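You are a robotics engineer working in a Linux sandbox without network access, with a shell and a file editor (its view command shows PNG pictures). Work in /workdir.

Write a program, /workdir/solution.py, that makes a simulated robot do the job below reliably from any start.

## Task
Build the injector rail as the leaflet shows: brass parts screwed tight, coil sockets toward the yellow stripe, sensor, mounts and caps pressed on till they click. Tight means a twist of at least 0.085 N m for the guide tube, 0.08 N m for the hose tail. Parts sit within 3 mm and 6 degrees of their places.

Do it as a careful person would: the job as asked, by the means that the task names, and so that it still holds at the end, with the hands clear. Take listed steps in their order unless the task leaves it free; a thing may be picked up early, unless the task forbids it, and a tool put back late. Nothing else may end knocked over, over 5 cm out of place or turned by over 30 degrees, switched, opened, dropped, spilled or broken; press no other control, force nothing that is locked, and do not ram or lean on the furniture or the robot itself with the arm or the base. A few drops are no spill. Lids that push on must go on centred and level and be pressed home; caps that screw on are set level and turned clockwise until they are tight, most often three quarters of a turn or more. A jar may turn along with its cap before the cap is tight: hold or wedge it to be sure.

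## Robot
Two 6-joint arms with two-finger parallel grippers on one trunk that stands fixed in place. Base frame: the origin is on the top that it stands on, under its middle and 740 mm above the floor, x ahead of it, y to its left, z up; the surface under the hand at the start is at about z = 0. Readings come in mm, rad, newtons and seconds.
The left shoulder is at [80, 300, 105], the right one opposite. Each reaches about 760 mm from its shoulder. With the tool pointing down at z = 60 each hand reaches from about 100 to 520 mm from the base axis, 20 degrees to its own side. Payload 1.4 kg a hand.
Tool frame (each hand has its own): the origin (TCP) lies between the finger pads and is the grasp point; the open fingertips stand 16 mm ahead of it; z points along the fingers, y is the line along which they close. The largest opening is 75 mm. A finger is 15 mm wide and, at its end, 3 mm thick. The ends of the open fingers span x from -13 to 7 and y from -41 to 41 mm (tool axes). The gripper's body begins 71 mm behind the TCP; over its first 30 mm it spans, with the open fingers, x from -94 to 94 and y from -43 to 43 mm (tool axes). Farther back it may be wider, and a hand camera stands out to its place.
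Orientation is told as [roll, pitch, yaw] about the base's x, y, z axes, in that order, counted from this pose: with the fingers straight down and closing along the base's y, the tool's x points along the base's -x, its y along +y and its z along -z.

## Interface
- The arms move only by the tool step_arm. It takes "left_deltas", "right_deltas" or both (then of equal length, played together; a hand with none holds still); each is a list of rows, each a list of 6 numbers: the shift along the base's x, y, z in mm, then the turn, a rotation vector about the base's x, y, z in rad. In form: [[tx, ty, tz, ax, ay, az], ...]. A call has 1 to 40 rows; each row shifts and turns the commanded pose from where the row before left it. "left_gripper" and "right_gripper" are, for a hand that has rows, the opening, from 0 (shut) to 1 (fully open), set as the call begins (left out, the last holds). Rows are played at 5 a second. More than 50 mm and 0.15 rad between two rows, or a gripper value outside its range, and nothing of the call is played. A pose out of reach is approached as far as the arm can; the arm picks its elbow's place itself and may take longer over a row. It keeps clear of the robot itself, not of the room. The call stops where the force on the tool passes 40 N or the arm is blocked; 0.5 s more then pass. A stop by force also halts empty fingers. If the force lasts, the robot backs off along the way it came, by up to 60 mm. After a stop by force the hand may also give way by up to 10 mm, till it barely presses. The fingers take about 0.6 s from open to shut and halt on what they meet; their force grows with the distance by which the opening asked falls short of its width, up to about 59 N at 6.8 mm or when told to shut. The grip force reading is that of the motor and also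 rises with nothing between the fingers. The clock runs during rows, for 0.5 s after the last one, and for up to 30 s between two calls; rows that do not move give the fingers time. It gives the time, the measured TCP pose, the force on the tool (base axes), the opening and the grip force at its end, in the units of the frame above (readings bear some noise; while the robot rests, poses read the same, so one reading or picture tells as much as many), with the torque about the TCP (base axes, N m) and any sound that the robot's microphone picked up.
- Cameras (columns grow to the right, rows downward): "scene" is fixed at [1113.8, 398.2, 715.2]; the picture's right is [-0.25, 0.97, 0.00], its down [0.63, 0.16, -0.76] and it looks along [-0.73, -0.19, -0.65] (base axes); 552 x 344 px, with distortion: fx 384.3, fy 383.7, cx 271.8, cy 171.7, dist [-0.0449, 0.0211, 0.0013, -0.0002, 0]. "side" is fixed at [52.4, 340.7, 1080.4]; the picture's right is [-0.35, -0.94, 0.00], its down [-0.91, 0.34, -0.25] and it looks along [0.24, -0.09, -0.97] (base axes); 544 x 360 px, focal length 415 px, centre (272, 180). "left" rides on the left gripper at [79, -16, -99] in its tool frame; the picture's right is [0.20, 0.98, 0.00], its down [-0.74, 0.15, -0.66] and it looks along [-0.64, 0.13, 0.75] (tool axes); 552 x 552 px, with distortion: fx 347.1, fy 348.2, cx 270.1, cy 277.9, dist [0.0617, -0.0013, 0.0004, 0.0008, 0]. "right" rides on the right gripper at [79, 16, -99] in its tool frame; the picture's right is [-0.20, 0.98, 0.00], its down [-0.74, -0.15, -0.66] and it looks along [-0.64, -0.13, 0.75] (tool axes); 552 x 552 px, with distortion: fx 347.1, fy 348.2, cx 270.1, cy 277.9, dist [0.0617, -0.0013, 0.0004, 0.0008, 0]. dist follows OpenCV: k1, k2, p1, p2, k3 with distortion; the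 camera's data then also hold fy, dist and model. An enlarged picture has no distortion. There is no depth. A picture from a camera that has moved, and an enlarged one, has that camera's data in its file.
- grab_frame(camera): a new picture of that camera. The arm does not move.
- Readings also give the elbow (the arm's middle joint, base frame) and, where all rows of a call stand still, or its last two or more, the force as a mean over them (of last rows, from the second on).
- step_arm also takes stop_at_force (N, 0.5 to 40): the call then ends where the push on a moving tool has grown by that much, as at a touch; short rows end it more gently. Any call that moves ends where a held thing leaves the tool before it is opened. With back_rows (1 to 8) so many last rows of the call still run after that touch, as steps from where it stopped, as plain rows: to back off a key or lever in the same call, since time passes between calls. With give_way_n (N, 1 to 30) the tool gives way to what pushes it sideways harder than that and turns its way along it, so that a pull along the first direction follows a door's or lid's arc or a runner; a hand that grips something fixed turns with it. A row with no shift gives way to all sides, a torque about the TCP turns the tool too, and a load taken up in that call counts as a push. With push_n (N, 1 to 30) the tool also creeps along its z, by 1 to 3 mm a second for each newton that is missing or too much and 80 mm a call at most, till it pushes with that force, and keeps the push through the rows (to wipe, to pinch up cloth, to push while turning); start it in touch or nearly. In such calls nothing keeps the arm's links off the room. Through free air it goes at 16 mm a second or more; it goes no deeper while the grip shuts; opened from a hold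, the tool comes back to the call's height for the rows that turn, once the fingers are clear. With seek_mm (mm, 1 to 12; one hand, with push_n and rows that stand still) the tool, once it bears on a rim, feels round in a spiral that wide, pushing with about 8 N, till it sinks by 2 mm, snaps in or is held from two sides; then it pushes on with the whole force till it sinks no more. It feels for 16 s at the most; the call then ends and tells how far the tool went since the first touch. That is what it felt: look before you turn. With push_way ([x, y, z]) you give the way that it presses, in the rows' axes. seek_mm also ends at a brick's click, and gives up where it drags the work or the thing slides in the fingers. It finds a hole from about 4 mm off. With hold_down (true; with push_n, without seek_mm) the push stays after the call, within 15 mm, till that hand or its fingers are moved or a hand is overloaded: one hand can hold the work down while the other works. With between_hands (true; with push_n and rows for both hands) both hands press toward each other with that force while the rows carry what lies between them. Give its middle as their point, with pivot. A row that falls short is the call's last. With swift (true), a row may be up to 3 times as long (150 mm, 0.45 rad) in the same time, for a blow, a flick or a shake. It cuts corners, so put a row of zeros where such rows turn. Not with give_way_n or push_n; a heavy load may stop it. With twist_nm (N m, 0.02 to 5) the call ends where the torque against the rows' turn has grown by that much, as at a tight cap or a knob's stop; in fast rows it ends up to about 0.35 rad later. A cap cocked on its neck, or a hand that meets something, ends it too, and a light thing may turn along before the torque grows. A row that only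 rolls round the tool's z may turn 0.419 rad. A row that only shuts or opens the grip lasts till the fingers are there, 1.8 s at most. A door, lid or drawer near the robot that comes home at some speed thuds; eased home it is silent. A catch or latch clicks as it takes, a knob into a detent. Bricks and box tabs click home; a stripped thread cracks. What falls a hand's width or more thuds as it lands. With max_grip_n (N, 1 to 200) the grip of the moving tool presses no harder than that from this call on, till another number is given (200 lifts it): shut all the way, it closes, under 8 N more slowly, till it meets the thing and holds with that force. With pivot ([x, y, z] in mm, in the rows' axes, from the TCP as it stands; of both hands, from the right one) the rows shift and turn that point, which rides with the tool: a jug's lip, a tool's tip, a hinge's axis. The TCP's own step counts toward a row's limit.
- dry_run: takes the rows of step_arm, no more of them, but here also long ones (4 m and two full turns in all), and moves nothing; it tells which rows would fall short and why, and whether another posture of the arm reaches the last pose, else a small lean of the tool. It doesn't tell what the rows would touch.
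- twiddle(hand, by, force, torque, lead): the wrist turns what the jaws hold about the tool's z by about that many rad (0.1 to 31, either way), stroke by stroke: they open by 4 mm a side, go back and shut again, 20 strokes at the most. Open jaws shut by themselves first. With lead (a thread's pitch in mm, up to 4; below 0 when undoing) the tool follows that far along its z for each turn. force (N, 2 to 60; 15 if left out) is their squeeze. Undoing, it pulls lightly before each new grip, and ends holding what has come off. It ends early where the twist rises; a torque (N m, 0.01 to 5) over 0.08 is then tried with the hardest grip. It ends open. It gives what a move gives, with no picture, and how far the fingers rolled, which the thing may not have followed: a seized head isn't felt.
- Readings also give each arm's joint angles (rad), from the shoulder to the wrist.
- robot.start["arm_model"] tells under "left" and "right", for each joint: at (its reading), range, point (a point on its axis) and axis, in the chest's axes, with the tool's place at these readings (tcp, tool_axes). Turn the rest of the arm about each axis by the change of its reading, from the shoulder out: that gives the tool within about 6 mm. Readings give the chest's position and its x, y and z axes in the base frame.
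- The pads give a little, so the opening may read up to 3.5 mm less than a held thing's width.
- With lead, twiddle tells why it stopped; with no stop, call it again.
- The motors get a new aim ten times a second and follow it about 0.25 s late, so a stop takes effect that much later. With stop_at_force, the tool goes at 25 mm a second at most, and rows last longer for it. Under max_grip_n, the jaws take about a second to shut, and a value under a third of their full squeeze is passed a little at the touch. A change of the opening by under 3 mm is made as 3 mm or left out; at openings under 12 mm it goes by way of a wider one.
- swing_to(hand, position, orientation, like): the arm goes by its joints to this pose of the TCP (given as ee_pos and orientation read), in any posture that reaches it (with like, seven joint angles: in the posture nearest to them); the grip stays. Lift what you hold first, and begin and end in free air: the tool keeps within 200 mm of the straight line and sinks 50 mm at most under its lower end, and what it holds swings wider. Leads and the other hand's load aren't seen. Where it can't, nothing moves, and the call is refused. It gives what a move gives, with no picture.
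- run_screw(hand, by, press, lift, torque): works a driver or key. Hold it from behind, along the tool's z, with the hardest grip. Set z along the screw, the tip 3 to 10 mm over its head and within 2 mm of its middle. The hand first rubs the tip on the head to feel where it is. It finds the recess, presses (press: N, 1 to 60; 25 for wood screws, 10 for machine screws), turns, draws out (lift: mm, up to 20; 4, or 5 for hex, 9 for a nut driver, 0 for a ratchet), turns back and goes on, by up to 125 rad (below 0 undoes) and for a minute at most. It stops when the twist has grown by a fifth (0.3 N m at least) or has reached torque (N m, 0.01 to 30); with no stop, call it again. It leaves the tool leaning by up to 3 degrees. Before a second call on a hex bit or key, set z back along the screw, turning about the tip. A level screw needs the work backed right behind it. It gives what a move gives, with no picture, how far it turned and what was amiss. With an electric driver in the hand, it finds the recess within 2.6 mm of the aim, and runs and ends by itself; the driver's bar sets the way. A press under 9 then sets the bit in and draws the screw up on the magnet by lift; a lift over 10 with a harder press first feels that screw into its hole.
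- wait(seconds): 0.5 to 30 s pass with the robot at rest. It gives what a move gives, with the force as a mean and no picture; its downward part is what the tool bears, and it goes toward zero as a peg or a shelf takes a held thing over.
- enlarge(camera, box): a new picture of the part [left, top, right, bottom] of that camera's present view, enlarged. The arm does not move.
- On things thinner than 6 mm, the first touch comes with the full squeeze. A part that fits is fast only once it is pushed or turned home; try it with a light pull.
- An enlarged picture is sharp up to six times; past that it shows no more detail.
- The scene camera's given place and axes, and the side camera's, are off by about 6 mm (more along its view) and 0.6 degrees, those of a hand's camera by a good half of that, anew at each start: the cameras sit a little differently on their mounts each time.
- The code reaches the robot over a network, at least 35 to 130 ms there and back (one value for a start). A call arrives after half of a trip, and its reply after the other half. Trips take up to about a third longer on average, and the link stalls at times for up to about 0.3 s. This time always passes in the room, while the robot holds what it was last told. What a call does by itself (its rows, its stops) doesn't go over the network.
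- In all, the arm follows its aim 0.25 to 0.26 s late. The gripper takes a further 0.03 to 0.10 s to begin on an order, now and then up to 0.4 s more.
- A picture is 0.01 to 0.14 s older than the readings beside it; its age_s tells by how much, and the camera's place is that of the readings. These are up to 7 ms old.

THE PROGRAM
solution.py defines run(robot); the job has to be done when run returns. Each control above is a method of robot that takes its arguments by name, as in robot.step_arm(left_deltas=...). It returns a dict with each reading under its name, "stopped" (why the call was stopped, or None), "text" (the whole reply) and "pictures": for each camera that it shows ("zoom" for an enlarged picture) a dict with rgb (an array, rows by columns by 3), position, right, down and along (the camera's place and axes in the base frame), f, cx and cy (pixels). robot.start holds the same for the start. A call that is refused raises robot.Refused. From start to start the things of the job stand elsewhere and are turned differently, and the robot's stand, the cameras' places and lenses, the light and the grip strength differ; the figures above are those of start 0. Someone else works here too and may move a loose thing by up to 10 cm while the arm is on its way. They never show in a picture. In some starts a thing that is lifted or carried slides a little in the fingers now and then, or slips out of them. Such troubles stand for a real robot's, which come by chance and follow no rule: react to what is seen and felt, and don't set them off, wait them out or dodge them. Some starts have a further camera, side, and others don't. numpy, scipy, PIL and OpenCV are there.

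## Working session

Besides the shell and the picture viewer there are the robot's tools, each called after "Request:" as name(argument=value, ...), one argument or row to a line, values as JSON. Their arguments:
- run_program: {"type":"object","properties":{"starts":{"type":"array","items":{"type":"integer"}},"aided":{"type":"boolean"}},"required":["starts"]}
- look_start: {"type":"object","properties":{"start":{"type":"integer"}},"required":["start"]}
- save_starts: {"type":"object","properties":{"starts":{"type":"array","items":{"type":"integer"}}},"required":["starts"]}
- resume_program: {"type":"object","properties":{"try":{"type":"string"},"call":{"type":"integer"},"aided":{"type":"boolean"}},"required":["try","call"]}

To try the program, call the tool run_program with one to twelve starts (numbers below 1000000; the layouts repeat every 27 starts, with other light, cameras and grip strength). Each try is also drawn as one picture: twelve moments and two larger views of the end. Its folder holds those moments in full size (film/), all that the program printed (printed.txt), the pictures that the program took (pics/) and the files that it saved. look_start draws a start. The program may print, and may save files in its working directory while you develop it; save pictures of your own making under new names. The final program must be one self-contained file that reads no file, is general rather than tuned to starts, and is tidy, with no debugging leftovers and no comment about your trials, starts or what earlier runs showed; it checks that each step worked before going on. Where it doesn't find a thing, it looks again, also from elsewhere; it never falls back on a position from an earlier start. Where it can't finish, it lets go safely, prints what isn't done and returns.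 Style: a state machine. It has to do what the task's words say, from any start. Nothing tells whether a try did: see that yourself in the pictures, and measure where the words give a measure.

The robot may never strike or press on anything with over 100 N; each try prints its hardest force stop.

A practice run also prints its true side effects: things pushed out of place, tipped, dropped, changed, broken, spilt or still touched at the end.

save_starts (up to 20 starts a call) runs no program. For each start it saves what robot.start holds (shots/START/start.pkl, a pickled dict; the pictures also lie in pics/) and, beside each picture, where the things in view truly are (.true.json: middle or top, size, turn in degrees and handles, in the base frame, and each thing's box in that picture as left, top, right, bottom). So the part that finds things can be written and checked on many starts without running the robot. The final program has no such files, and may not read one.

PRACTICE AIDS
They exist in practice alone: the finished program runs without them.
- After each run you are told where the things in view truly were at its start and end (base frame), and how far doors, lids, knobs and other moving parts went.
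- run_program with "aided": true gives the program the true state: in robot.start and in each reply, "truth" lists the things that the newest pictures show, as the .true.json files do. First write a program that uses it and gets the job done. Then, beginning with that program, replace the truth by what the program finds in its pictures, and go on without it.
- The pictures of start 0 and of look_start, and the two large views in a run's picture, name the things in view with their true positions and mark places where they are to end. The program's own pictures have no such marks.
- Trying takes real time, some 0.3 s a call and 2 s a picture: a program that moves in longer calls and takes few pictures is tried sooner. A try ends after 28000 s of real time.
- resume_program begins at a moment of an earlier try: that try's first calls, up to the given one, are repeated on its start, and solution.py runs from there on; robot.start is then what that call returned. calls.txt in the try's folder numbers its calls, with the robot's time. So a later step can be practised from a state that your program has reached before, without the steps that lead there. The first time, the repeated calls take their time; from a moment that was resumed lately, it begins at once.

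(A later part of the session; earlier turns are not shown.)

```bash
cd /workdir && cat src/d_calib.py src/d_find.py dev/hooks.py dev/x3.py
```

```text
# --------------------------------------------------------------- calibration

CAMERA_NOISE = spread(0.7, 0.3)


def stated_mount(reading, hand):
    picture = reading["pictures"][hand]
    u, _, v = np.linalg.svd(np.array([picture["right"], picture["down"], picture["along"]], float).T)
    return inv(read_pose(reading, hand)) @ pose(u @ v, picture["position"])


def gravity_load(q, hand):
    """How the arm's weight bears on each joint, as lever arms in units of 100 mm."""
    joints, T = skeleton(q, hand)
    weight, out = apply(T, (-44, 0, -100)), np.array([math.cos(q[0]), math.sin(q[0]), 0])
    yaw_axis = rz(q[0]) @ ry(q[1] + q[2] + q[3])[:, 0]
    levers = [(weight - joint) @ out for joint in joints[:3]]
    return np.array([0, *levers, np.cross(weight - joints[3], UP) @ yaw_axis, 0]) / 100


class Calibration:
    """A Kalman filter for each arm's errors and for the rail's place. It gives poses in the rail's frame."""

    # Joint offsets, camera mount, sag of the joints under the arm's weight, shift and lean of the arm's base.
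    PER_ARM = np.concatenate([np.array([1.5, 1.5, 1.5, 2.5, 2.5, 3.0]) * DEG, [2.5] * 3, [0.4 * DEG] * 3,
                              np.array([0.15, 0.15, 0.4, 0.4]) * DEG, [4.0, 4.0, 3.0], [0.5 * DEG] * 2])

    def __init__(self, start):
        self.stated = {hand: stated_mount(start, hand) for hand in HANDS}
        self.sigma = np.concatenate([self.PER_ARM, self.PER_ARM, [20, 20, 6 * DEG]])
        self.reset((0, 0, 0))

    def reset(self, rail):
        self.x, self.P = np.concatenate([np.zeros(len(self.sigma) - 3), rail]), np.diag(self.sigma ** 2)

    def span(self, hand):
        first = HANDS.index(hand) * len(self.PER_ARM)
        return slice(first, first + len(self.PER_ARM))

    def joint_error(self, hand, q, x=None):
        own = (self.x if x is None else x)[self.span(hand)]
        return own[:6] + np.concatenate([[0], own[12:16], [0]]) * gravity_load(q, hand)

    def stand(self, x=None):
        """The robot's base frame."""
        return inv(flat(*(self.x if x is None else x)[-3:]))

    def base(self, hand, x=None):
        """The frame in which an arm's kinematics hold."""
        own = (self.x if x is None else x)[self.span(hand)]
        return self.stand(x) @ shift(*arm_base(hand)) @ small([*own[16:21], 0]) @ shift(*-arm_base(hand))

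    def tool(self, hand, q, x=None):
        return self.base(hand, x) @ forward(q + self.joint_error(hand, q, x), hand)

    def mount(self, hand, x=None):
        return self.stated[hand] @ small((self.x if x is None else x)[self.span(hand)][6:12])

    def camera(self, view, x=None):
        return self.tool(view.hand, view.q, x) @ self.mount(view.hand, x)

    def expect(self, view):
        """The pose at which a view should show the rail, its derivative by the state, and its covariance."""
        T, n = inv(self.camera(view)), len(self.x)
        J = np.zeros((6, n))
        for i in [*range(n)[self.span(view.hand)], n - 3, n - 2, n - 1]:
            J[:, i] = gap(T, inv(self.camera(view, self.x + 1e-5 * np.eye(n)[i]))) / 1e-5
        A = adjoint(inv(T))
        return T, J, J @ self.P @ J.T + A @ CAMERA_NOISE @ A.T

    def absorb(self, J, fit):
        step, self.P = absorb(self.P, J, fit)
        self.x = self.x + step


def rail_pattern(draw):
    """What the rail's blue and yellow should look like; draw(x0, x1, half length, z) gives a mask."""
    stripe, plate = draw(-48, -35.5, 85, 12), draw(-49, 49, 149, 10)
    metal = np.maximum(draw(-9, 30, 120, 36), draw(-9, 30, 120, 14))
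    blue = np.clip(plate - metal - stripe, 0, 1)
    return blue - 0.5 * (draw(-62, 62, 165, 10) - blue), 3 * stripe - 0.5 * draw(-62, 30, 110, 12)


def rail_colours(view):
    return [np.clip(3 * tint(paint, view.logs) - 1.4, -0.4, 1) * view.valid for paint in ("blue", "yellow")]


def to_level(camera, rays, z):
    """Where rays of a camera meet a level plane; rays that don't point down end far away."""
    rays = rays @ camera[:3, :3].T
    return camera[:3, 3] + rays * (camera[2, 3] - z) / np.maximum(-rays[..., 2:], 0.02)


def rail_guesses(views, calibration):
    """Places (x, y, yaw) where a yellow stripe of the right size lies on blue, the likeliest first."""
    guesses = []
    rim = [(x, y, 12) for x in (-30, 42) for y in range(-80, 81, 20)] + [(x, y, 12) for x in (-25, 25) for y in (-140, 140)]
    for view in views:
        camera = calibration.camera(view)
        yellow = np.uint8((tint("yellow", view.logs) > 0.6) & view.valid)
        for contour in cv2.findContours(yellow, cv2.RETR_EXTERNAL, cv2.CHAIN_APPROX_NONE)[0]:
            points = to_level(camera, view.rays(contour[:, 0]), 12)
            centre, (length, width), degrees = cv2.minAreaRect(np.float32(points[:, :2]))
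            if not (135 < max(length, width) < 205 and min(length, width) < 45):
                continue
            for yaw in (degrees + 90 * (length > width) + np.array([0, 180])) * DEG:
                place = flat(*centre, yaw) @ shift(41.6)
                uv = view.pixels(apply(inv(camera) @ place, rim))
                blue = np.mean(tint("blue", sample(view.logs, uv[None])[0]) * view.sees(uv))
                guesses.append((blue - abs(max(length, width) - 170) / 200, (*place[:2, 3], wrap(yaw))))
    return [place for score, place in sorted(guesses, reverse=True) if score > 0.1]


def align_rail(view, T, reach):
    """Turns the camera so that the rail's colours, expected at T, match the picture's."""
    size, pad = (view.size[0] // 4, view.size[1] // 4), math.ceil(reach / 4)
    images = [cv2.resize(np.float32(c), size, interpolation=cv2.INTER_AREA) for c in rail_colours(view)]
    best = (-np.inf, T)
    for roll in np.arange(-3, 4) * min(2.2 * DEG, reach / view.f / 4):
        rolled = pose(rz(roll)) @ T

        def draw(x0, x1, length, z):
            mask = np.zeros((size[1] + 2 * pad, size[0] + 2 * pad), np.float32)
            points = apply(rolled, [(x, y, z) for x in (x0, x1) for y in np.linspace(-length, length, 12)])
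            points = points[points[:, 2] > 20]
            if len(points) > 2:
                uv = (view.pixels(points) - 1.5) / 4 + pad
                cv2.fillConvexPoly(mask, cv2.convexHull(np.int32(uv * 8)), 1, shift=3)
            return mask
        score = sum(cv2.matchTemplate(p, image, cv2.TM_CCORR) for p, image in zip(rail_pattern(draw), images))
        _, top, _, (u, v) = cv2.minMaxLoc(score)
        if top > best[0]:
            best = (top, pose(turn(np.array([v - pad, pad - u, 0]) * 4 / view.f)) @ rolled)
    return best[1]


def pixel_doubt(view, T, covariance, points):
    """The largest standard deviation, in pixels, of some points of a model at T."""
    place = apply(T, points)
    shown = (place[:, 2] > 25) & view.sees(view.pixels(place))
    doubt = 0.0
    for p, there in zip(np.array(points, float)[shown], place[shown]):
        J = T[:3, :3] @ np.column_stack([np.eye(3), np.cross(np.eye(3), p).T])
        J = (J[:2] - np.outer(there[:2] / there[2], J[2])) * view.f / there[2]
        doubt = max(doubt, math.sqrt(np.linalg.eigvalsh(J @ covariance @ J.T)[-1]))
    return doubt


RAIL_MARKS = [(x, y, 20) for x in (-42, 10, 45) for y in (-140, -70, 0, 70, 140)]


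def sight_rail(view, calibration, others=()):
    """Fits the rail in a view and learns from it. others lists (model, pose in the camera)."""
    T, J, S = calibration.expect(view)
    doubt, scale = pixel_doubt(view, T, S, RAIL_MARKS), view.f / max(norm(T[:3, 3]), 120)
    rough = doubt > 3.5 * scale
    if rail_marks_shown(view, calibration) < (8 if rough else 3):
        return None
    first = align_rail(view, T, min(3 * doubt, 70)) if rough else T
    fit = Fit(view, RAIL, T, S, 10 * scale if rough else 2.5 * doubt + 2, others, first)
    if fit.support < 0.45 or fit.surprise > 6 or fit.length < 60:
        return None
    calibration.absorb(J, fit)
    return fit


def rail_marks_shown(view, calibration):
    place = apply(inv(calibration.camera(view)), RAIL_MARKS)
    return int((view.sees(view.pixels(place)) & (place[:, 2] > 25)).sum())


def find_rail(views, calibration):
    """Finds the rail in the views and calibrates on it."""
    calibration.reset((0, 0, 0))
    for guess in rail_guesses(views, calibration)[:8]:
        calibration.reset(guess)
        ordered = sorted(views, key=lambda view: -rail_marks_shown(view, calibration))
        fits = [sight_rail(view, calibration) for view in ordered]
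        if sum(fit.length for fit in fits if fit is not None and fit.support > 0.6) > 250:
            return True
    calibration.reset((0, 0, 0))
    return False


# ------------------------------------------------------------- finding parts

class Plan:
    """A map of the bench, drawn from views: where each paint shows, and small sharp shapes."""

    PAINTS = ("brass", "blue", "green", "orange", "black")
    CELL, HALF = 2.0, 540.0

    def __init__(self, views):
        cell = self.CELL
        size = (round(2 * self.HALF / cell),) * 2
        sums, self.seen = np.zeros((len(self.PAINTS) + 2, *size), np.float32), np.zeros(size, np.float32)
        for view in views:
            to_camera = inv(view.camera) @ shift(-self.HALF, -self.HALF, 11)
            lens = np.array([[view.f, 0, view.centre[0]], [0, view.f, view.centre[1]], [0, 0, 1]])
            H = lens @ (to_camera[:3, [0, 1, 3]] * [cell, cell, 1])

            def laid_flat(image):
                return cv2.warpPerspective(np.float32(image), H, size, flags=cv2.INTER_LINEAR | cv2.WARP_INVERSE_MAP,
                                           borderMode=cv2.BORDER_REPLICATE)
            uv = np.stack(np.meshgrid(*(np.linspace(0, n - 1, 24) for n in view.size)), -1)
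            steep = cv2.resize(np.maximum(-(view.rays(uv) @ view.camera[2, :3]), 0), view.size)
            ahead = np.add.outer(H[2, 1] * np.arange(size[1]), H[2, 0] * np.arange(size[0])) + H[2, 2] > 0
            weight = np.pad(np.where(view.open & (steep > 0.4), steep ** 4, 0)[1:-1, 1:-1], 1)
            weight = laid_flat(weight) * ahead
            blur = max(0.4, 0.4 * cell * view.f / view.camera[2, 3])
            logs = laid_flat(cv2.GaussianBlur(view.logs, (0, 0), blur))
            paper = np.clip(logs @ np.float32([7.1, -6.9, 0.1]), -0.2, 0.6)
            logs -= cv2.resize(cv2.medianBlur(np.uint8(np.clip(logs[::4, ::4].mean(2) * 80 + 160, 0, 255)), 13)
                               / 80 - 2, size)[..., None].astype(np.float32)
            dx, dy = (cv2.Sobel(logs @ CONTRAST, -1, *d) / 8 for d in ((1, 0), (0, 1)))
            inner = cv2.erode(np.uint8(weight > 0), np.ones((5, 5)))
            xx, xy, yy = (cv2.GaussianBlur(p.sum(2) * inner, (0, 0), 5 / cell) for p in (dx * dx, dx * dy, dy * dy))
            sharp = np.sqrt(np.maximum((xx + yy) / 2 - np.hypot((xx - yy) / 2, xy), 0))
            sums += np.array([*map(shades(logs).get, self.PAINTS), sharp, paper]) * weight
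            self.seen += weight
        self.maps = dict(zip((*self.PAINTS, "steel", "paper"), sums / (self.seen + 0.01)))

    def read(self, image, points):
        return sample(np.float32(image), (np.asarray(points)[..., :2] + self.HALF) / self.CELL)

    def peaks(self, paint, floor):
        """Places where a paint is thickest, best first."""
        image = self.maps[paint]
        if paint != "steel":
            image = cv2.GaussianBlur(image, (0, 0), (8 if paint in ("brass", "orange") else 5) / self.CELL)
        top = cv2.dilate(image, np.ones((2 * round(11 / self.CELL) + 1,) * 2))
        rows, columns = np.nonzero((image >= top) & (image > floor))
        return [np.array([columns[i], rows[i]]) * self.CELL - self.HALF for i in np.argsort(-image[rows, columns])]

    def best_place(self, image, points, judge, xs, ys, yaws):
        """The place of a pattern of points on a map that a judge of the values there likes best."""
        centres, best = np.array(list(itertools.product(xs, ys)), float), (-np.inf, None)
        for yaw in np.array(yaws) * DEG:
            score = judge(self.read(image, centres[:, None] + np.array(points) @ rz(yaw)[:2, :2].T))
            if score.max() > best[0]:
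                best = (score.max(), flat(*centres[score.argmax()], yaw))
        return best

    def leaflet(self):
        """The place of the middle of the leaflet's lower edge; its x points away from the reader."""
        pairs = [((d, y), (-d, y)) for y in range(-200, 201, 20) for d in (8, 18)]
        pairs += [((d, s * 200), (d, s * 240)) for s in (1, -1) for d in range(10, 50, 6)]
        score, place = self.best_place(self.maps["paper"], np.reshape(pairs, (-1, 2)),
                                       lambda v: np.minimum(v[:, ::2] - v[:, 1::2], 0.4).mean(1),
                                       range(120, 380, 4), range(-160, 161, 8), range(-30, 31, 2))
        return place if score > 0.1 else None


def directed(kind, stance):
    """Whether it matters how a part is turned on the table."""
    return stance == "lying" or kind is COIL


class Part:
    """A loose part. place: a frame on the ground under its middle; score: how well the pictures matched."""

    def __init__(self, kind, stance, place, score=1.0):
        self.kind, self.stance, self.place, self.score = kind, stance, place, score
        self.setbacks = 0
        self.pose = place @ kind.stances[stance]
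        self.centre = apply(self.pose, (0, 0, kind.length / 2))


def edge_field(logs):
    """Edges as vectors of twice their angle, so that it doesn't matter which side is the brighter."""
    dx, dy = (cv2.Sobel(logs @ CONTRAST, -1, *d) / 8 for d in ((1, 0), (0, 1)))
    a, b = (dx * dx - dy * dy).sum(2), 2 * (dx * dy).sum(2)
    size = np.hypot(a, b) + 1e-9
    return [c * np.minimum(np.sqrt(size) / 0.07, 1) / size for c in (a, b)]


class Patch:
    """The piece of a view around a point of the table, at one pixel a millimetre."""

    HALF = 36

    def __init__(self, view, point, reach):
        self.view, self.point, self.reach = view, np.array(point, float), round(reach)
        self.to_camera = inv(view.camera)
        place = apply(self.to_camera, self.point + 10 * UP)
        self.uv, self.scale = view.pixels(place), view.f / max(place[2], 20)
        steps = np.arange(-self.HALF - self.reach, self.HALF + self.reach + 1) * self.scale
        uv = self.uv + np.stack(np.meshgrid(steps, steps), -1)
        shown = np.float32(view.sees(uv, view.open))
        logs = sample(cv2.blur(view.logs, (round(self.scale) | 1,) * 2), uv)
        if shown.any():
            logs -= np.median(logs.mean(2)[shown > 0])
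        self.shades = {paint: shade * shown for paint, shade in shades(logs).items()}
        self.edges = [e * shown for e in edge_field(logs)]

    def spots(self, T, points):
        return (self.view.pixels(apply(T, points)) - self.uv) / self.scale + self.HALF

    def colour_score(self, model, T):
        labels = np.full((2 * self.HALF + 1,) * 2, 255, np.uint8)
        for k in np.argsort(-np.linalg.norm(apply(T, model.centres), axis=1)):
            cv2.fillConvexPoly(labels, cv2.convexHull(np.int32(self.spots(T, model.corners[k]) * 8)), int(k), shift=3)
        around = cv2.dilate(np.uint8(labels < 255), np.ones((9, 9))) * (labels == 255)
        score, area = 0.0, 0.0
        for paint in self.shades.keys() & set(model.paints):
            own = np.float32(np.isin(labels, np.flatnonzero(model.paints == paint)))
            pattern = own - around * min(1.0, 2 * own.sum() / (around.sum() + 1))
            score = score + cv2.matchTemplate(self.shades[paint], np.float32(pattern), cv2.TM_CCORR)
            area += own.sum()
        return score / (area + 1)

    def edge_score(self, model, T):
        outline = Outline(self.view, model, T)
        u, v = np.clip(np.rint(self.spots(T, outline.points)), 0, 2 * self.HALF).astype(int).T
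        x, y = outline.normals.T
        score = 0.0
        for field, part in zip(self.edges, (x * x - y * y, 2 * x * y)):
            pattern = np.zeros((2 * self.HALF + 1,) * 2, np.float32)
            np.add.at(pattern, (v, u), part * outline.weight)
            score = score + cv2.matchTemplate(field, pattern, cv2.TM_CCORR)
        return score / (outline.weight.sum() + 3)

    def match(self, kind, stance, yaws=None):
        """The part of that kind and stance that matches best near the point."""
        if yaws is None:
            yaws = np.arange(0, 360 if directed(kind, stance) else 60 if kind.paint == "brass" else 1, 15) * DEG
        poses = [self.to_camera @ pose(rz(yaw), self.point) @ kind.stances[stance] for yaw in yaws]
        colours = [self.colour_score(kind.model, T) for T in poses]
        top = max(colour.max() for colour in colours)
        weights, best = (0.25, 0.85) if kind is PLUNGER else (0.6, 0.45), (-1.0, pose(p=self.point))
        for yaw, T, colour in zip(yaws, poses, colours):
            if kind is PLUNGER or colour.max() > max(0.1, top - 0.15):
                _, score, _, at = cv2.minMaxLoc(weights[0] * colour + weights[1] * self.edge_score(kind.model, T))
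                if score > best[0]:
                    ray = self.view.rays(self.uv + (np.array(at) - self.reach) * self.scale)
                    best = (score, pose(rz(yaw), to_level(self.view.camera, ray, self.point[2] + 10) - 10 * UP))
        return Part(kind, stance, best[1], best[0])


def views_of(views, point):
    """The views that show the table around a point, the clearest first."""
    ring = np.array([(14, 0, 5), (-14, 0, 5), (0, 14, 5), (0, -14, 5), (0, 0, 25)]) + point
    ranked = []
    for view in views:
        place = apply(inv(view.camera), ring)
        shown = (view.sees(view.pixels(place), view.open) & (place[:, 2] > 30)).mean()
        steep = view.camera[2, 3] / norm(place[0])
        if shown > 0.5 and steep > 0.4:
            ranked.append((shown ** 2 * min(steep, 0.8) / norm(place[0]), view))
    return [view for _, view in sorted(ranked, key=lambda pair: -pair[0])]


def identify(views, point, paint):
    """The part that best explains a spot of some paint."""
    views, found = views_of(views, point)[:3], []
    patch = views and Patch(views[0], point, 20 if paint == "orange" else 12)
    for kind in KINDS:
        for stance in kind.stances if kind.paint == paint and views else ():
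            first = patch.match(kind, stance)
            yaws = heading(first.place) + np.array([-8, 0, 8] if stance == "lying" else [0]) * DEG
            scores = [first.score]
            if first.score > 0.2:
                scores += [Patch(view, first.place[:3, 3], 6).match(kind, stance, yaws).score for view in views[1:]]
            first.score = np.mean(scores) - (0.0 if stance == next(iter(kind.stances)) else 0.1)
            found.append(first)
    return max(found, key=lambda part: part.score, default=None)


def refine(view, part, others=()):
    """Fits a part's outline where it rests. Its score is then the share of the outline found."""
    stance = part.kind.stances[part.stance]
    A = adjoint(inv(stance))
    fit = Fit(view, part.kind.model, inv(view.camera) @ part.pose, A @ spread((3, 3, 1.3), (0.6, 0.6, 8)) @ A.T,
              2.5 * view.f / norm(part.centre - view.camera[:3, 3]), others)
    place = view.camera @ fit.pose @ inv(stance)
    return Part(part.kind, part.stance, pose(rz(heading(place)), place[:3, 3]), fit.support)




# ---- development hooks
import time as _time, traceback as _tb, pickle as _pk, os as _os
np.set_printoptions(precision=1,suppress=True,linewidth=200)
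_LOG=open('log.txt','w');_T=[0.0];_IM=[];_N=[0]
def _log(*a): print('%6.1f'%_T[0],*a,file=_LOG,flush=True)
_print=print
def print(*a,**k):
    if 'file' in k: return _print(*a,**k)
    _log('PRINT',*a)
def _shot(view,fit,text,size=276):
    im=np.clip(view.rgb,0,255).astype('u1');k=1
    P=[]
    if fit is not None and hasattr(fit,'outline'):
        U=view.pixels(apply(fit.pose,fit.outline.points));lo,hi=U.min(0),U.max(0);c=(lo+hi)/2;h=max(60,(hi-lo).max()*.75);h=min(h,276);c=np.clip(c,h,552-h)
        k=size/2/h;im=cv2.warpAffine(im,np.float32([[k,0,-(c[0]-h)*k],[0,k,-(c[1]-h)*k]]),(size,size),flags=cv2.INTER_LINEAR)
        for u,e,st in zip((U-c+h)*k,fit.miss,fit.strength): cv2.circle(im,tuple(np.int32(u+.5)),1,(0,255,0) if abs(e)<max(1,view.f/500) and st>.3 else (255,0,0) if st>.3 else (255,0,255),-1)
    else: im=cv2.resize(im,(size,size),interpolation=cv2.INTER_AREA)
    t='%d %s'%(_T[0],text);cv2.putText(im,t,(3,13),0,.42,(0,0,0),3);cv2.putText(im,t,(3,13),0,.42,(255,255,0),1)
    _os.makedirs('shots',exist_ok=True);cv2.imwrite('shot_%03d_%d_%s.jpg'%(_N[0],_T[0],text.split()[0]),im[...,::-1]);_N[0]+=1
_FITS=[];_fi=Fit.__init__
def _fit(self,view,model,*a,**k):
    _fi(self,view,model,*a,**k);self.view=view;self.model=model;_FITS.append(self);del _FITS[:-40]
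Fit.__init__=_fit
def _wrap(cls,name,after):
    f=getattr(cls,name)
    def g(self,*a,**k):
        _FITS.clear();r=f(self,*a,**k);after(self,r,*a,**k);return r
    setattr(cls,name,g)
def _best(): return max(_FITS,key=lambda f:f.support)
def _ang(T): return 'p%s ax%s'%(T[:3,3],T[:3,2]*57.3)
def _lp(self,r,arm,part,*a):
    f=_best();_shot(f.view,f,'loose %.2f'%f.support);_log('  loose',part.kind.name,part.stance,'sup %.2f'%f.support,r and ('d%s z%.1f dyaw %.0f'%((r.centre-part.centre),r.place[2,3],wrap(heading(r.place)-heading(part.place))/DEG)))
_wrap(Eyes,'loose_part',_lp)
def _hp(self,r,arm,kind,held,view=None,*a,**k):
    f=_best();_shot(f.view,f,'held %.2f'%f.support);_log('  held',['%.2f'%x.support for x in _FITS],'w%.1f'%arm.width,'was',_ang(held),'now',None if r is None else _ang(r))
_wrap(Eyes,'held_part',_hp)
def _sp(self,r,arm,slot,*a,**k):
    f=max([f for f in _FITS if f.model is slot.kind.model],key=lambda f:f.support);_shot(f.view,f,'seated %.2f'%f.support)
    D=None if r is None else inv(slot.pose)@r
    _log('  seated',slot.kind.name,'NONE' if r is None else _ang(D)+' yaw %.1f'%(heading(D)/DEG),'sup %.2f len %d'%(f.support,f.length),*_truth(arm.robot.job))
_wrap(Eyes,'seated_part',_sp)
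def _lk(self,r,*a,**k):
    f=_FITS[-1] if _FITS else None
    _log('  look','no rail' if f is None else '%s sup %.2f len %d sur %.1f'%('ok' if r[1] else 'REJ',f.support,f.length,f.surprise))
_wrap(Eyes,'look',_lk)
def _up(self,r,views):
    if len(views)>1: _log('  parts',*['%s/%s(%d,%d)%d'%(p.kind.name[:3],p.stance[0],*p.centre[:2],p.score*100) for p in self.parts])
    else: _shot(views[0],None,'inspect')
_wrap(Bench,'update',_up)
def _nm(self,r):
    _log('  plan',self.kind.name,self.part.stance,self.part.centre,'score %.2f'%self.part.score,r and '%s cost %.1f tilt %.0f skew %.0f sq %s open %d -> %s'%(r.arm.hand,r.cost,r.grasp.tilt/DEG,r.grasp.skew/DEG,r.grasp.square,r.opening,'slot' if r.into else (r.result.stance,r.result.centre)))
_wrap(Planner,'next_move',_nm)
def _st(self,r,*a,**k): _log('  settle %.1f'%r)
_wrap(Arm,'settle',_st)
def _stk(self,r,*a,**k): _log('  stroke %.2f of %.2f'%(r[0],a[1]),r[1],self.arm.pose[:3,3]-self.upright(0,a[2])[:3,3])
_wrap(Job,'stroke',_stk)
_sl=Arm.slide
def _slide(self,T,*a,**k):
    _sl(self,T,*a,**k);d=self.pose[:3,3]-T[:3,3]
    if norm(d)>4: _log('  slide off',d)
Arm.slide=_slide
class _Robot:
    def __init__(self,robot): self._r=robot;self.start=robot.start;self.Refused=robot.Refused;self.n=0;self.job=None
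    def __getattr__(self,name):
        f=getattr(self._r,name)
        def g(**k):
            r=f(**k);self.n+=1;self.last=r if 'truth' in r else getattr(self,'last',{});_T[0]=r.get('t',_T[0]);j=self.job
            special={a:b for a,b in k.items() if a in('push_n','seek_mm','stop_at_force','twist_nm','by','torque','force','give_way_n')}
            if name!='dry_run' and (special or r.get('stopped') or 'heard' in r['text'] or 'out of reach' in r['text']):
                h=j.arm.hand;extra=[l for l in r['text'].split('\n') if not l.startswith(('t:','left_','right_','chest','left joints allow','right joints allow','truth'))]
                _log('  #%d'%self.n,name,special,'F',np.array(r[h+'_contact_force']),'M',np.array(r[h+'_torque'])*100,'w',r[h+'_gripper_width'],'tcp',np.array(r[h+'_ee_pos']),'|',' '.join(extra)[:200])
            return r
        return g
def _truth(job,near=None,r=14):
    L=job.arm.robot.last.get('truth') or [];out=[]
    near=job.slot.pose[:3,3] if near is None else near
    for t in L:
        c=apply(job.calibration.stand(),t['centre'])
        if norm((c-near)[:2])<r: out.append('%s z%s yaw%s tilt%s'%(t['name'],t.get('foot_top_z'),t.get('yaw'),t.get('tilt')))
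    return out
_run=run
def run(robot):
    robot=_Robot(robot);job=robot.job=Job(robot);_setup(job)
    for name,f in list(vars(Job).items()):
        if name in _STATES:
            def g(self,f=f,name=name):
                _log(name.upper(),'#%d'%robot.n,self.slot and '%s %d'%(self.slot.kind.name,self.slot.pose[1,3]) if name in('find','check') else '')
                r=f(self)
                if name in('align','insert') and self.held is not None: _log('  foot',self.foot()-self.slot.pose[:3,3],'ax',(self.offset@self.arm.pose@self.held)[:2,2]*57.3)
                return r
            setattr(Job,name,g)
    try: job.run()
    except Exception: _log(_tb.format_exc());_print('CRASH',_tb.format_exc()[-300:])
    _print('t %d'%_T[0],''.join('.#'[s.done] for s in job.bench.slots),'effort %d'%sum(s.effort for s in job.bench.slots),'cpu %d'%_time.process_time())
_STATES={'start','find','plan','pick','set_down','align','insert','screw','let_go','check','recover','press','search','review','finish','turn_coil'}
def _setup(job): pass
def _setup(job):
    S=job.bench.slots;job.bench.slots=[S[i] for i in (1,5,8,10,11,13,17)]
_start=Job.start
def _start2(self):
    r=_start(self);a=self.arm;rng=np.random.default_rng(int(a.robot.start['left_ee_pos'][0]*10));out=[]
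    home=np.array([0.,0.2,1.5,1.3,0,0]);self.eyes.travel(a,home);T0=read_pose(a.reading,'left');q0=inverse(T0,'left')
    while len(out)<90:
        c=[(60,300),(60,300),(0,0)][len(out)%3];ang=rng.uniform(-2.2,2.0);rad=rng.uniform(20,220)
        R=rz(rng.uniform(-3.14,3.14))@ry(rng.uniform(-1,1))@rz(rng.uniform(-3.14,3.14))@DOWN
        q=inverse(pose(R,(c[0]+rad*math.cos(ang),c[1]+rad*math.sin(ang),rng.uniform(15,130))),'left')
        if joint_room(q)<.05: continue
        Q=[q0+(q-q0)*s**.6 for s in np.linspace(0,1,41)];TT=[forward(x,'left') for x in Q]
        rows=[[float(x) for x in (*(B[:3,3]-A[:3,3]),*turn_vector(B[:3,:3]@A[:3,:3].T))] for A,B in zip(TT,TT[1:])]
        try: out.append((np.array(Q),a.robot.dry_run(left_deltas=rows)['text']))
        except a.robot.Refused as e: out.append((np.array(Q),'REF '+str(e)))
    _pk.dump(out,open('dry.pkl','wb'))
    return r
Job.start=_start2
```

```bash
cd /workdir && grep -v -E "settle|  look ok|slide off" runs/015_start7/log.txt | cut -c1-190 | awk 'NR>=1' | head -230
```

```text
   0.0 START #0 
  29.0   look no rail
  36.6   look no rail
  56.6   parts gui/l(191,335)86 gui/l(91,112)90 gui/l(-229,243)89 gui/l(-66,2)78 hos/l(-203,-247)89 mou/l(111,-23)89 mou/l(109,-134)83 sen/l(-247,-171)74 coi/u(130,213)64 coi/u(28,447)58 coi
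  68.4 FIND #128 plunger -21
  80.2   look no rail
  80.2 PLAN #130 
  80.2   plan plunger upright [  66.6 -310.2   12.9] score 0.66 left cost 9.1 tilt 30 skew 0 sq True open 30 -> slot
  80.2 PICK #130 
  86.7   loose plunger upright sup 0.86 d[ 1.6 -2.1 -2.2] z-2.2 dyaw 4
  95.0   held ['0.83', '0.83'] w10.3 was p[10.3  0.  26.2] ax[-28.7  -0.  -49.6] now p[11.2  0.4 25.3] ax[-29.5  -0.  -49.1]
  95.0 ALIGN #141 
  99.2   held ['0.95', '0.95'] w10.3 was p[11.2  0.4 25.3] ax[-29.5  -0.  -49.1] now p[10.9  0.4 25.6] ax[-28.9  -0.3 -49.5]
 103.6   foot [-0.6  0.3  9.9] ax [-0.1 -0.1]
 103.6 INSERT #149 
 106.2   #150 step_arm {'push_n': 3} F [-2.2  2.2  5.8] M [12. 15. -2.] w 10.3 tcp [346.4 129.4  72.6] | 
 106.2   foot [ 1.2 -1.8 -1.7] ax [-0.4  0.4]
 106.2 LET_GO #150 
 109.7 CHECK #153 plunger -21
 109.7   seated plunger p[ 0.   0.2 -0.4] ax[ 0.  -0.1 57.3] yaw -0.2 sup 0.62 len 33 plunger z[38.0, 64.0] yaw-164.0 tilt0
 109.7 FIND #154 guide tube -21
 114.5   look no rail
 114.5 PLAN #156 
 114.5   plan guide tube lying [-233.6  242.    10.3] score 0.85 left cost 15.6 tilt -53 skew 0 sq True open 35 -> ('upright', array([-80., 260.,  24.]))
 114.5 PICK #156 
 122.0   loose guide tube lying sup 0.83 d[ 4.   1.6 -0.2] z-0.2 dyaw 6
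 124.1   #160 step_arm {} F [-1.9  0.4  0. ] M [ 0.  0. -6.] w 35.3 tcp [104.9 432.1  46.7] | left hand out of reach, approached as far as the arm can: row 2 (row 2: the arm would meet the r
 124.9   #161 step_arm {} F [-2.2 -0.2  0.5] M [ 3.  3. -8.] w 35.3 tcp [104.9 432.1  46.7] | left hand out of reach, approached as far as the arm can: row 1 (row 1: the arm would meet the r
 125.7   #162 step_arm {} F [-1.6  0.3  0.1] M [ 0.  1. -1.] w 35.3 tcp [104.9 432.1  46.7] | left hand out of reach, approached as far as the arm can: row 1 (row 1: the arm would meet the r
 126.5   #163 step_arm {} F [-1.5  0.2  0.9] M [ 3.  1. -2.] w 35.3 tcp [104.9 432.1  46.7] | left hand out of reach, approached as far as the arm can: row 1 (row 1: the arm would meet the r
 126.5 PRINT Trouble: the hand didn't get to the guide tube
 126.5 RECOVER #163 
 129.1 FIND #165 guide tube -21
 134.2 FIND #167 guide tube -21
 137.7 PLAN #169 
 137.7   plan guide tube lying [-67.2   1.7  10.3] score 0.87 left cost 32.3 tilt 107 skew -15 sq False open 40 -> ('lying', array([-80. , 260. ,  10.3]))
 137.7 PICK #169 
 146.9   loose guide tube lying sup 0.96 d[ 0.7  1.6 -0.1] z-0.1 dyaw -2
 152.5   held ['0.68', '0.76'] w16.0 was p[29.1 -0.1  7.4] ax[-54.7   0.3  17.1] now p[29.7 -0.5  3.3] ax[-53.3   0.8  21.1]
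 152.5 SET_DOWN #177 
 161.8 FIND #183 guide tube -21
 163.4   look no rail
 163.4 FIND #185 guide tube -21
 166.8   look no rail
 166.8 PLAN #187 
 166.8   plan guide tube lying [-229.7  242.5   10.3] score 0.84 left cost 16.8 tilt 67 skew 0 sq True open 35 -> ('upright', array([-160.,  320.,   24.]))
 166.8 PICK #187 
 172.6   #188 step_arm {} F [ 1.3 -0.2  0.6] M [-1.  1. -5.] w 35.0 tcp [108.5 421.5  68.7] | left hand out of reach, approached as far as the arm can: row 12 (row 12: the arm would meet the
 172.6   loose guide tube lying sup 0.94 d[ 0.3  1.  -1. ] z-1.0 dyaw 6
 173.8   #190 step_arm {} F [-0.7  1.3  1.6] M [-2.  2. -3.] w 35.0 tcp [108.3 421.4  66. ] | left hand out of reach, approached as far as the arm can: row 2 (row 2: the arm would meet the r
 180.0   #193 step_arm {} F [0.1 1.1 0.5] M [-6.  2. -3.] w 35.0 tcp [108.3 421.4  66. ] | left hand out of reach, approached as far as the arm can: row 1 (row 1: the arm would meet the robo
 180.8   #194 step_arm {} F [0.4 1.2 1.4] M [-4. -1. -4.] w 35.0 tcp [108.3 421.4  66. ] | left hand out of reach, approached as far as the arm can: row 1 (row 1: the arm would meet the robo
 181.7   #195 step_arm {} F [-0.1  0.7  1.8] M [-8.  1. -3.] w 35.0 tcp [108.3 421.4  66. ] | left hand out of reach, approached as far as the arm can: row 1 (row 1: the arm would meet the r
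 182.4   #196 step_arm {} F [0.1 1.7 0.8] M [-2.  4.  1.] w 35.0 tcp [108.3 421.4  66. ] | left hand out of reach, approached as far as the arm can: row 1 (row 1: the arm would meet the robo
 182.4 PRINT Trouble: the hand didn't get to the guide tube
 182.4 RECOVER #196 
 185.0 FIND #198 guide tube -21
 188.7   look no rail
 188.7 FIND #200 guide tube -21
 193.8   look no rail
 193.8 PLAN #202 
 193.8   plan guide tube lying [-232.3  242.5   10.3] score 0.86 left cost 23.2 tilt -53 skew 0 sq True open 35 -> ('upright', array([-160.,  320.,   24.]))
 193.8 PICK #202 
 203.4   loose guide tube lying sup 0.82 d[4.1 1.  0.1] z0.1 dyaw 6
 205.5   #206 step_arm {} F [-0.3  0.7  1.3] M [-3. -3.  0.] w 35.0 tcp [106.9 430.7  46.5] | left hand out of reach, approached as far as the arm can: row 2 (row 2: the arm would meet the r
 206.3   #207 step_arm {} F [-1.   0.4  0.4] M [-1. -2. -1.] w 35.0 tcp [106.9 430.7  46.5] | left hand out of reach, approached as far as the arm can: row 1 (row 1: the arm would meet the r
 207.1   #208 step_arm {} F [-1.  -0.2  0.8] M [-2.  1. -3.] w 35.0 tcp [106.9 430.7  46.5] | left hand out of reach, approached as far as the arm can: row 1 (row 1: the arm would meet the r
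 207.9   #209 step_arm {} F [-0.4  0.3  0.1] M [-2.  0.  1.] w 35.0 tcp [106.9 430.7  46.5] | left hand out of reach, approached as far as the arm can: row 1 (row 1: the arm would meet the r
 207.9 PRINT Trouble: the hand didn't get to the guide tube
 207.9 RECOVER #209 
 210.3 FIND #211 guide tube -21
 214.4   look no rail
 214.4 PLAN #213 
 214.4   plan guide tube lying [-79.6 255.4  10.3] score 0.88 left cost 16.6 tilt 67 skew 0 sq True open 35 -> ('upright', array([-120.,  320.,   24.]))
 214.4 PICK #213 
 223.8   loose guide tube lying sup 0.96 d[-1.9 -0.4 -1.5] z-1.5 dyaw 4
 231.1   held ['0.92', '0.95'] w16.0 was p[27.8  0.  23.1] ax[-53.   -0.  -21.9] now p[27.6  0.  22.2] ax[-53.2  -0.  -21.4]
 231.1 SET_DOWN #223 
 241.1 PLAN #229 
 241.1   plan guide tube upright [-120.  320.   24.] score 1.00 left cost 2.4 tilt -0 skew 0 sq True open 35 -> slot
 241.1 PICK #229 
 244.6   loose guide tube upright sup 0.87 d[-1.3 -1.6 -0.4] z-0.4 dyaw -25
 250.9   held ['0.94', '0.94'] w16.0 was p[-0.  -0.  38.2] ax[ -0.1   0.  -57.3] now p[-0.4 -0.1 38.3] ax[  0.4  -0.3 -57.3]
 250.9 ALIGN #238 
 255.8   held ['0.97', '0.97'] w16.0 was p[-0.4 -0.1 38.3] ax[  0.4  -0.3 -57.3] now p[-0.4 -0.1 38.5] ax[  0.4  -0.2 -57.3]
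 261.0   foot [ 0.9  0.1 28.1] ax [0.  0.1]
 261.0 INSERT #247 
 263.6   #248 step_arm {'push_n': 3} F [0.6 0.1 2.6] M [ -4. -12.  -1.] w 16.0 tcp [348.2 129.2  81. ] | 
 263.6   foot [-0.5 -0.2  3.3] ax [0.2 0.2]
 263.6 LET_GO #248 
 267.0 CHECK #251 guide tube -21
 267.0   seated guide tube p[-0.   0.   3.5] ax[ 0.2 -0.3 57.3] yaw 6.2 sup 0.97 len 63 plunger z[38.0, 64.0] yaw-164.0 tilt0 guide tube z[42.0, 90.0] yaw-178.0 tilt0
 267.0 SCREW #252 
 285.8   #258 step_arm {'push_n': 2, 'twist_nm': 0.1} F [ 3.6 -4.4  7. ] M [ 8. 34.  9.] w 16.0 tcp [346.6 126.1  83.7] | 
 293.6   stroke 4.00 of 4.01 None [1.3 1.2 1.4]
 305.0   #264 step_arm {'twist_nm': 0.1} F [ 2.2 -3.   1. ] M [ 0. 17. 14.] w 16.0 tcp [346.3 126.2  84.9] | 
 312.8   stroke 4.00 of 4.01 None [ 0.5  1.1 -0.3]
 323.9   #269 step_arm {'twist_nm': 0.1} F [ 5.5 -5.   1.8] M [-1. 12.  9.] w 16.0 tcp [346.6 126.3  84.3] | 
 331.5   stroke 4.00 of 4.01 None [-0.5  1.   0.1]
 342.9   #274 step_arm {'twist_nm': 0.1} F [ 5.3 -3.6  2.7] M [ 3. 21. 10.] w 16.0 tcp [346.1 125.6  84.9] | 
 350.7   stroke 4.01 of 4.01 None [-0.5  0.5 -0.1]
 360.5   #278 step_arm {'twist_nm': 0.1} F [-1.9  0.4  0.2] M [-10.   4.   6.] w 16.0 tcp [345.9 125.7  84.2] | 
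 368.1   stroke 4.00 of 4.01 None [0.8 0.8 0.3]
 379.5   #283 step_arm {'twist_nm': 0.1} F [-3.4  0.1 -0.3] M [-1.  5. 12.] w 16.0 tcp [345.7 125.9  85. ] | 
 387.3   stroke 4.00 of 4.01 None [-0.3  1.4 -0.5]
 393.7   #289 step_arm {'twist_nm': 0.1} F [ 1.6 -1.9  2.2] M [  0.   0. -19.] w 15.6 tcp [349.9 129.7  85.7] | stopped in row 11 (left hand): the torque grew by the amount asked; the comman
 397.3   stroke 1.11 of 1.41 stopped in row 11 (left hand): the torque grew by the amount asked; the commanded pose is now the measured one [-0.1  0.1 -1.9]
 397.3   seated guide tube p[ 0.2 -0.5 -0.6] ax[-0.4  0.8 57.3] yaw 12.1 sup 0.83 len 61 plunger z[38.0, 64.0] yaw-164.0 tilt0 guide tube z[38.0, 86.0] yaw-172.0 tilt0
 403.6   stroke 0.48 of 0.52 None [ 0.1  0.1 -0.6]
 403.6   seated guide tube p[ 0.2 -0.4 -0.3] ax[-0.4  0.6 57.3] yaw 5.9 sup 0.84 len 59 plunger z[38.0, 64.0] yaw-164.0 tilt0 guide tube z[38.0, 86.0] yaw-179.0 tilt0
 405.3 CHECK #299 guide tube -21
 405.3   seated guide tube p[ 0.2 -0.6  0. ] ax[-0.6  0.8 57.3] yaw 6.2 sup 0.99 len 63 plunger z[38.0, 64.0] yaw-164.0 tilt0 guide tube z[38.0, 86.0] yaw-179.0 tilt0
 405.3 FIND #300 mount -104
 408.6 PLAN #302 
 408.6   plan mount lying [ 109.6 -135.6   10. ] score 0.86 left cost 17.1 tilt -46 skew 0 sq True open 38 -> ('upright', array([-180. ,  -80. ,   12.5]))
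 408.6 PICK #302 
 413.3   loose mount lying sup 0.99 d[ 0.6  1.1 -2.2] z-2.2 dyaw -1
 420.6   held ['0.94', '0.96'] w19.0 was p[-9.2  0.  20.4] ax[ 41.3  -0.  -39.8] now p[-10.9  -0.3  21.5] ax[ 41.2  -0.2 -39.9]
 420.6 SET_DOWN #312 
 440.9 PLAN #320 
 440.9   plan mount upright [-180.   -80.    12.5] score 1.00 left cost 2.6 tilt -0 skew 0 sq True open 38 -> slot
 440.9 PICK #320 
 448.6   loose mount upright sup 0.89 d[ 1.2  1.4 -0. ] z-0.0 dyaw 62
 454.2   held ['0.78', '0.77'] w19.0 was p[ 0.4 -0.  22.2] ax[  0.    0.  -57.3] now p[-1.1 -0.2 22.1] ax[  0.9   0.1 -57.3]
 454.2 ALIGN #328 
 458.2   held ['0.68', '0.69'] w19.0 was p[-1.1 -0.2 22.1] ax[  0.9   0.1 -57.3] now p[-1.1 -0.2 22.3] ax[ -0.   -0.  -57.3]
 463.4   foot [ 0.  -0.8 11.5] ax [-0.   0.1]
 463.4 INSERT #337 
 465.9   #338 step_arm {'push_n': 3} F [ 2.3 -1.4  6.4] M [15. -5.  3.] w 19.0 tcp [299.6  46.7  51. ] | 
 465.9   foot [ 1.1 -0.2 -0.5] ax [-0.5  0.4]
 465.9 LET_GO #338 
 469.5 CHECK #341 mount -104
 469.5   seated mount p[-0.4 -0.2  1.1] ax[-0.7 -0.2 57.3] yaw 0.8 sup 0.85 len 51
 469.5 PRESS #342 
 476.0   #347 step_arm {'push_n': 5} F [ 1.8 -1.7  5.2] M [ 6. -6.  0.] w 0.0 tcp [298.3  46.8  69.6] | 
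 477.4   #348 step_arm {'push_n': 11} F [ 1.4 -1.5  9. ] M [12.  4.  2.] w 0.0 tcp [298.2  47.1  69.2] | 
 478.8   #349 step_arm {'push_n': 17} F [ 2.3 -2.5 14.6] M [20.  5. -1.] w 0.0 tcp [297.9  47.2  68.5] | 
 480.2   #350 step_arm {'push_n': 23} F [-0.4  1.8 18.1] M [27.  8.  6.] w 0.0 tcp [298.6  47.2  66.9] | heard: snap
 483.1 CHECK #352 mount -104
 483.1   seated mount p[-0.3 -0.1  0.6] ax[-0.5 -0.2 57.3] yaw 0.6 sup 0.92 len 51
 483.1 FIND #353 sensor -104
 487.0   look no rail
 487.0 PLAN #355 
 487.0   plan sensor lying [-249.7 -167.9    9. ] score 0.67 left cost 33.9 tilt 75 skew -45 sq False open 59 -> ('lying', array([-120.,  320.,    9.]))
 487.0 PICK #355 
 498.8   loose sensor lying sup 0.81 d[ 2.2  1.  -1.1] z-1.1 dyaw -2
 506.2 PRINT Trouble: missed the sensor
 506.2 RECOVER #365 
 508.6 FIND #367 sensor -104
 511.3   look no rail
 511.3 FIND #369 sensor -104
 514.6   look no rail
 514.6 PLAN #371 
 514.6   plan sensor lying [-242.8 -230.5    9. ] score 0.67 left cost 22.9 tilt 100 skew -30 sq False open 48 -> ('lying', array([-120.,  320.,    9.]))
 514.6 PICK #371 
 522.1   loose sensor lying sup 0.82 d[-0.2  2.1 -0.2] z-0.2 dyaw 5
 528.5   held ['0.07', '0.14'] w21.3 was p[21.4 -0.5  9.3] ax[-56.4   1.4  10.2] now None
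 528.5 SET_DOWN #380 
 540.4 FIND #385 sensor -104
 541.9   look no rail
 541.9 PLAN #387 
 541.9   plan sensor lying [-110.1  317.2    9. ] score 0.89 left cost 5.0 tilt -52 skew 0 sq True open 36 -> slot
 541.9 PICK #387 
 550.4   loose sensor lying sup 0.75 d[ 2.5  0.1 -0.6] z-0.6 dyaw 1
 556.8   held ['0.69', '0.52'] w16.7 was p[-18.2  -0.   25. ] ax[ 45.2   0.  -35.2] now p[-18.7  -0.2  25.2] ax[ 44.7  -0.1 -35.9]
 556.8 ALIGN #396 
 564.6   held ['0.65', '0.44'] w16.7 was p[-18.7  -0.2  25.2] ax[ 44.7  -0.1 -35.9] now p[-18.2  -0.2  25.7] ax[ 44.3   0.  -36.4]
 566.3   held ['0.58', '0.48'] w16.7 was p[-18.2  -0.2  25.7] ax[ 44.3   0.  -36.4] now p[-18.2  -0.1  26.4] ax[ 43.8  -0.3 -37. ]
 569.7   foot [-0.3  0.4 13.1] ax [0.2 0.2]
 569.7 INSERT #406 
 572.3   #407 step_arm {'push_n': 3} F [-1.2  3.5  1.2] M [ 12. -10.   1.] w 16.7 tcp [328.1  44.5  72.2] | 
 572.3   foot [2.5 1.7 4.2] ax [-0.8 -0.3]
 572.3 LET_GO #407 
 576.8 CHECK #411 sensor -104
 576.8   seated sensor p[-0.1 -0.6  3.1] ax[ 0.2  0.2 57.3] yaw -6.8 sup 0.62 len 51
 576.8 PRESS #412 
 585.4   #416 step_arm {'push_n': 5} F [ 6.8 -6.9  4.4] M [ 7. 10.  6.] w 0.0 tcp [338.   42.8  96.2] | 
 586.8   #417 step_arm {'push_n': 11} F [ 4.1 -3.9 10.2] M [ 3. -2. -3.] w 0.0 tcp [338.3  43.9  94.9] | 
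 588.2   #418 step_arm {'push_n': 17} F [-2.5  3.2 11.3] M [ 9.  1. -5.] w 0.0 tcp [338.3  43.6  93.5] | heard: snap
 590.8 CHECK #420 sensor -104
 590.8   seated sensor p[-0.  0. -1.] ax[-0.3  0.2 57.3] yaw -0.0 sup 0.82 len 67
 590.8 FIND #421 hose tail 104
 593.8   look no rail
 593.8 PLAN #423 
 593.8   plan hose tail lying [-203.4 -247.3    9.8] score 0.92 left cost 22.1 tilt -94 skew 0 sq True open 31 -> ('lying', array([-120. ,  320. ,    9.8]))
 593.8 PICK #423 
 600.9   loose hose tail lying sup 0.83 d[-2.3  2.   0.6] z0.6 dyaw 5
 606.5   held ['0.00', '0.93'] w11.0 was p[-28.9  -0.   10.6] ax[57.2  0.   4. ] now p[-33.   -0.7  12.6] ax[56.5  0.5 -9.6]
 606.5 SET_DOWN #431 
 609.6   #432 step_arm {} F [-0.7 -0.7 -0.1] M [-1.  3.  3.] w 0.0 tcp [297.6  35.2 122.9] | stopped in row 9 (left hand): the held thing left the tool; the commanded pose is now the measure
 609.6 PRINT Trouble: the arm was stopped: stopped in row 9 (left hand): the held thing left the tool; the commanded pose is now the measured one
 609.6 RECOVER #432 
 612.2 FIND #434 hose tail 104
 616.3   look no rail
 616.3 FIND #436 hose tail 104
 616.3 SEARCH #436 
 638.4   parts gui/l(188,338)86 gui/l(-231,244)89 gui/l(93,115)86 hos/l(-75,-143)88 mou/l(114,-18)83 coi/u(26,447)56 coi/u(128,215)59 coi/u(13,304)57 coi/u(35,224)58 cap/u(-124,-151)86 cap/u
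 638.4 FIND #453 hose tail 104
 651.7 PLAN #455 
 651.7   plan hose tail lying [ -75.4 -144.6    9.8] score 0.83 left cost 26.3 tilt 104 skew 15 sq False open 35 -> ('lying', array([-80. , 260. ,   9.8]))
 651.7 PICK #455 
 659.0   loose hose tail lying sup 0.86 d[-1.1  0.5  0.5] z0.5 dyaw -8
 665.5   held ['0.89', '0.90'] w11.0 was p[28.2  0.1  4.6] ax[-55.5  -0.2  14.4] now p[28.9 -0.5  4.6] ax[-55.8   0.4  12.8]
 665.5 SET_DOWN #464 
 675.7 FIND #470 hose tail 104
 677.9   look no rail
 677.9 PLAN #472 
 677.9   plan hose tail lying [-81.4 258.7   9.8] score 0.85 left cost 17.4 tilt -60 skew 0 sq True open 31 -> ('upright', array([-120.,  360.,   20.]))
 677.9 PICK #472 
 686.8   loose hose tail lying sup 0.91 d[-0.3  0.1  0.4] z0.4 dyaw 5
 692.7   held ['0.81', '0.83'] w11.0 was p[-27.8  -0.   30.6] ax[ 49.7   0.  -28.5] now p[-27.9  -0.3  31.2] ax[ 48.7  -0.1 -30.2]
 692.7 SET_DOWN #480 
 702.7 PLAN #485 
 702.7   plan hose tail upright [-120.  360.   20.] score 1.00 left cost 0.0 tilt -0 skew 0 sq True open 31 -> slot
 702.7 PICK #485 
 707.6   loose hose tail upright sup 0.96 d[ 0.8 -0.5  0.8] z0.8 dyaw -17
 714.0   held ['0.97', '0.95'] w11.0 was p[-0.5  0.  36. ] ax[  0.1  -0.  -57.3] now p[-0.8 -0.2 35.5] ax[  1.1  -0.5 -57.3]
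 714.0 ALIGN #494 
 718.2   held ['0.79', '0.77'] w11.0 was p[-0.8 -0.2 35.5] ax[  1.1  -0.5 -57.3] now p[-0.6 -0.2 35.4] ax[  0.3  -0.4 -57.3]
 721.1   foot [ 0.1 -0.4  9.4] ax [0.1 0.1]
 721.1 INSERT #500 
 723.7   #501 step_arm {'push_n': 3} F [2.3 0.1 2.9] M [ 1. 18. -5.] w 11.0 tcp [359.3 257.3  77.8] | 
 740.7   #502 step_arm {'push_n': 6, 'seek_mm': 4} F [ 5.1 -1.   9.9] M [29. 22.  8.] w 11.0 tcp [359.7 257.4  76.4] | the left tool went since the first touch: [0.2, 0.0, -0.8]
 740.7   foot [-0.4 -0.1  3.6] ax [ 0. -0.]
 740.7 LET_GO #502 
 745.2 CHECK #506 hose tail 104
 745.2   seated hose tail p[0.1 0.  4.1] ax[-0.3 -0.5 57.3] yaw 43.6 sup 0.99 len 60
 745.2 SCREW #507 
 763.2   #512 step_arm {'push_n': 2, 'twist_nm': 0.1} F [-2.1  0.7  3.1] M [-3. 20.  7.] w 11.0 tcp [360.1 256.5  82.3] | 
 771.3   stroke 4.10 of 4.10 None [ 0.   0.2 -2.6]
```

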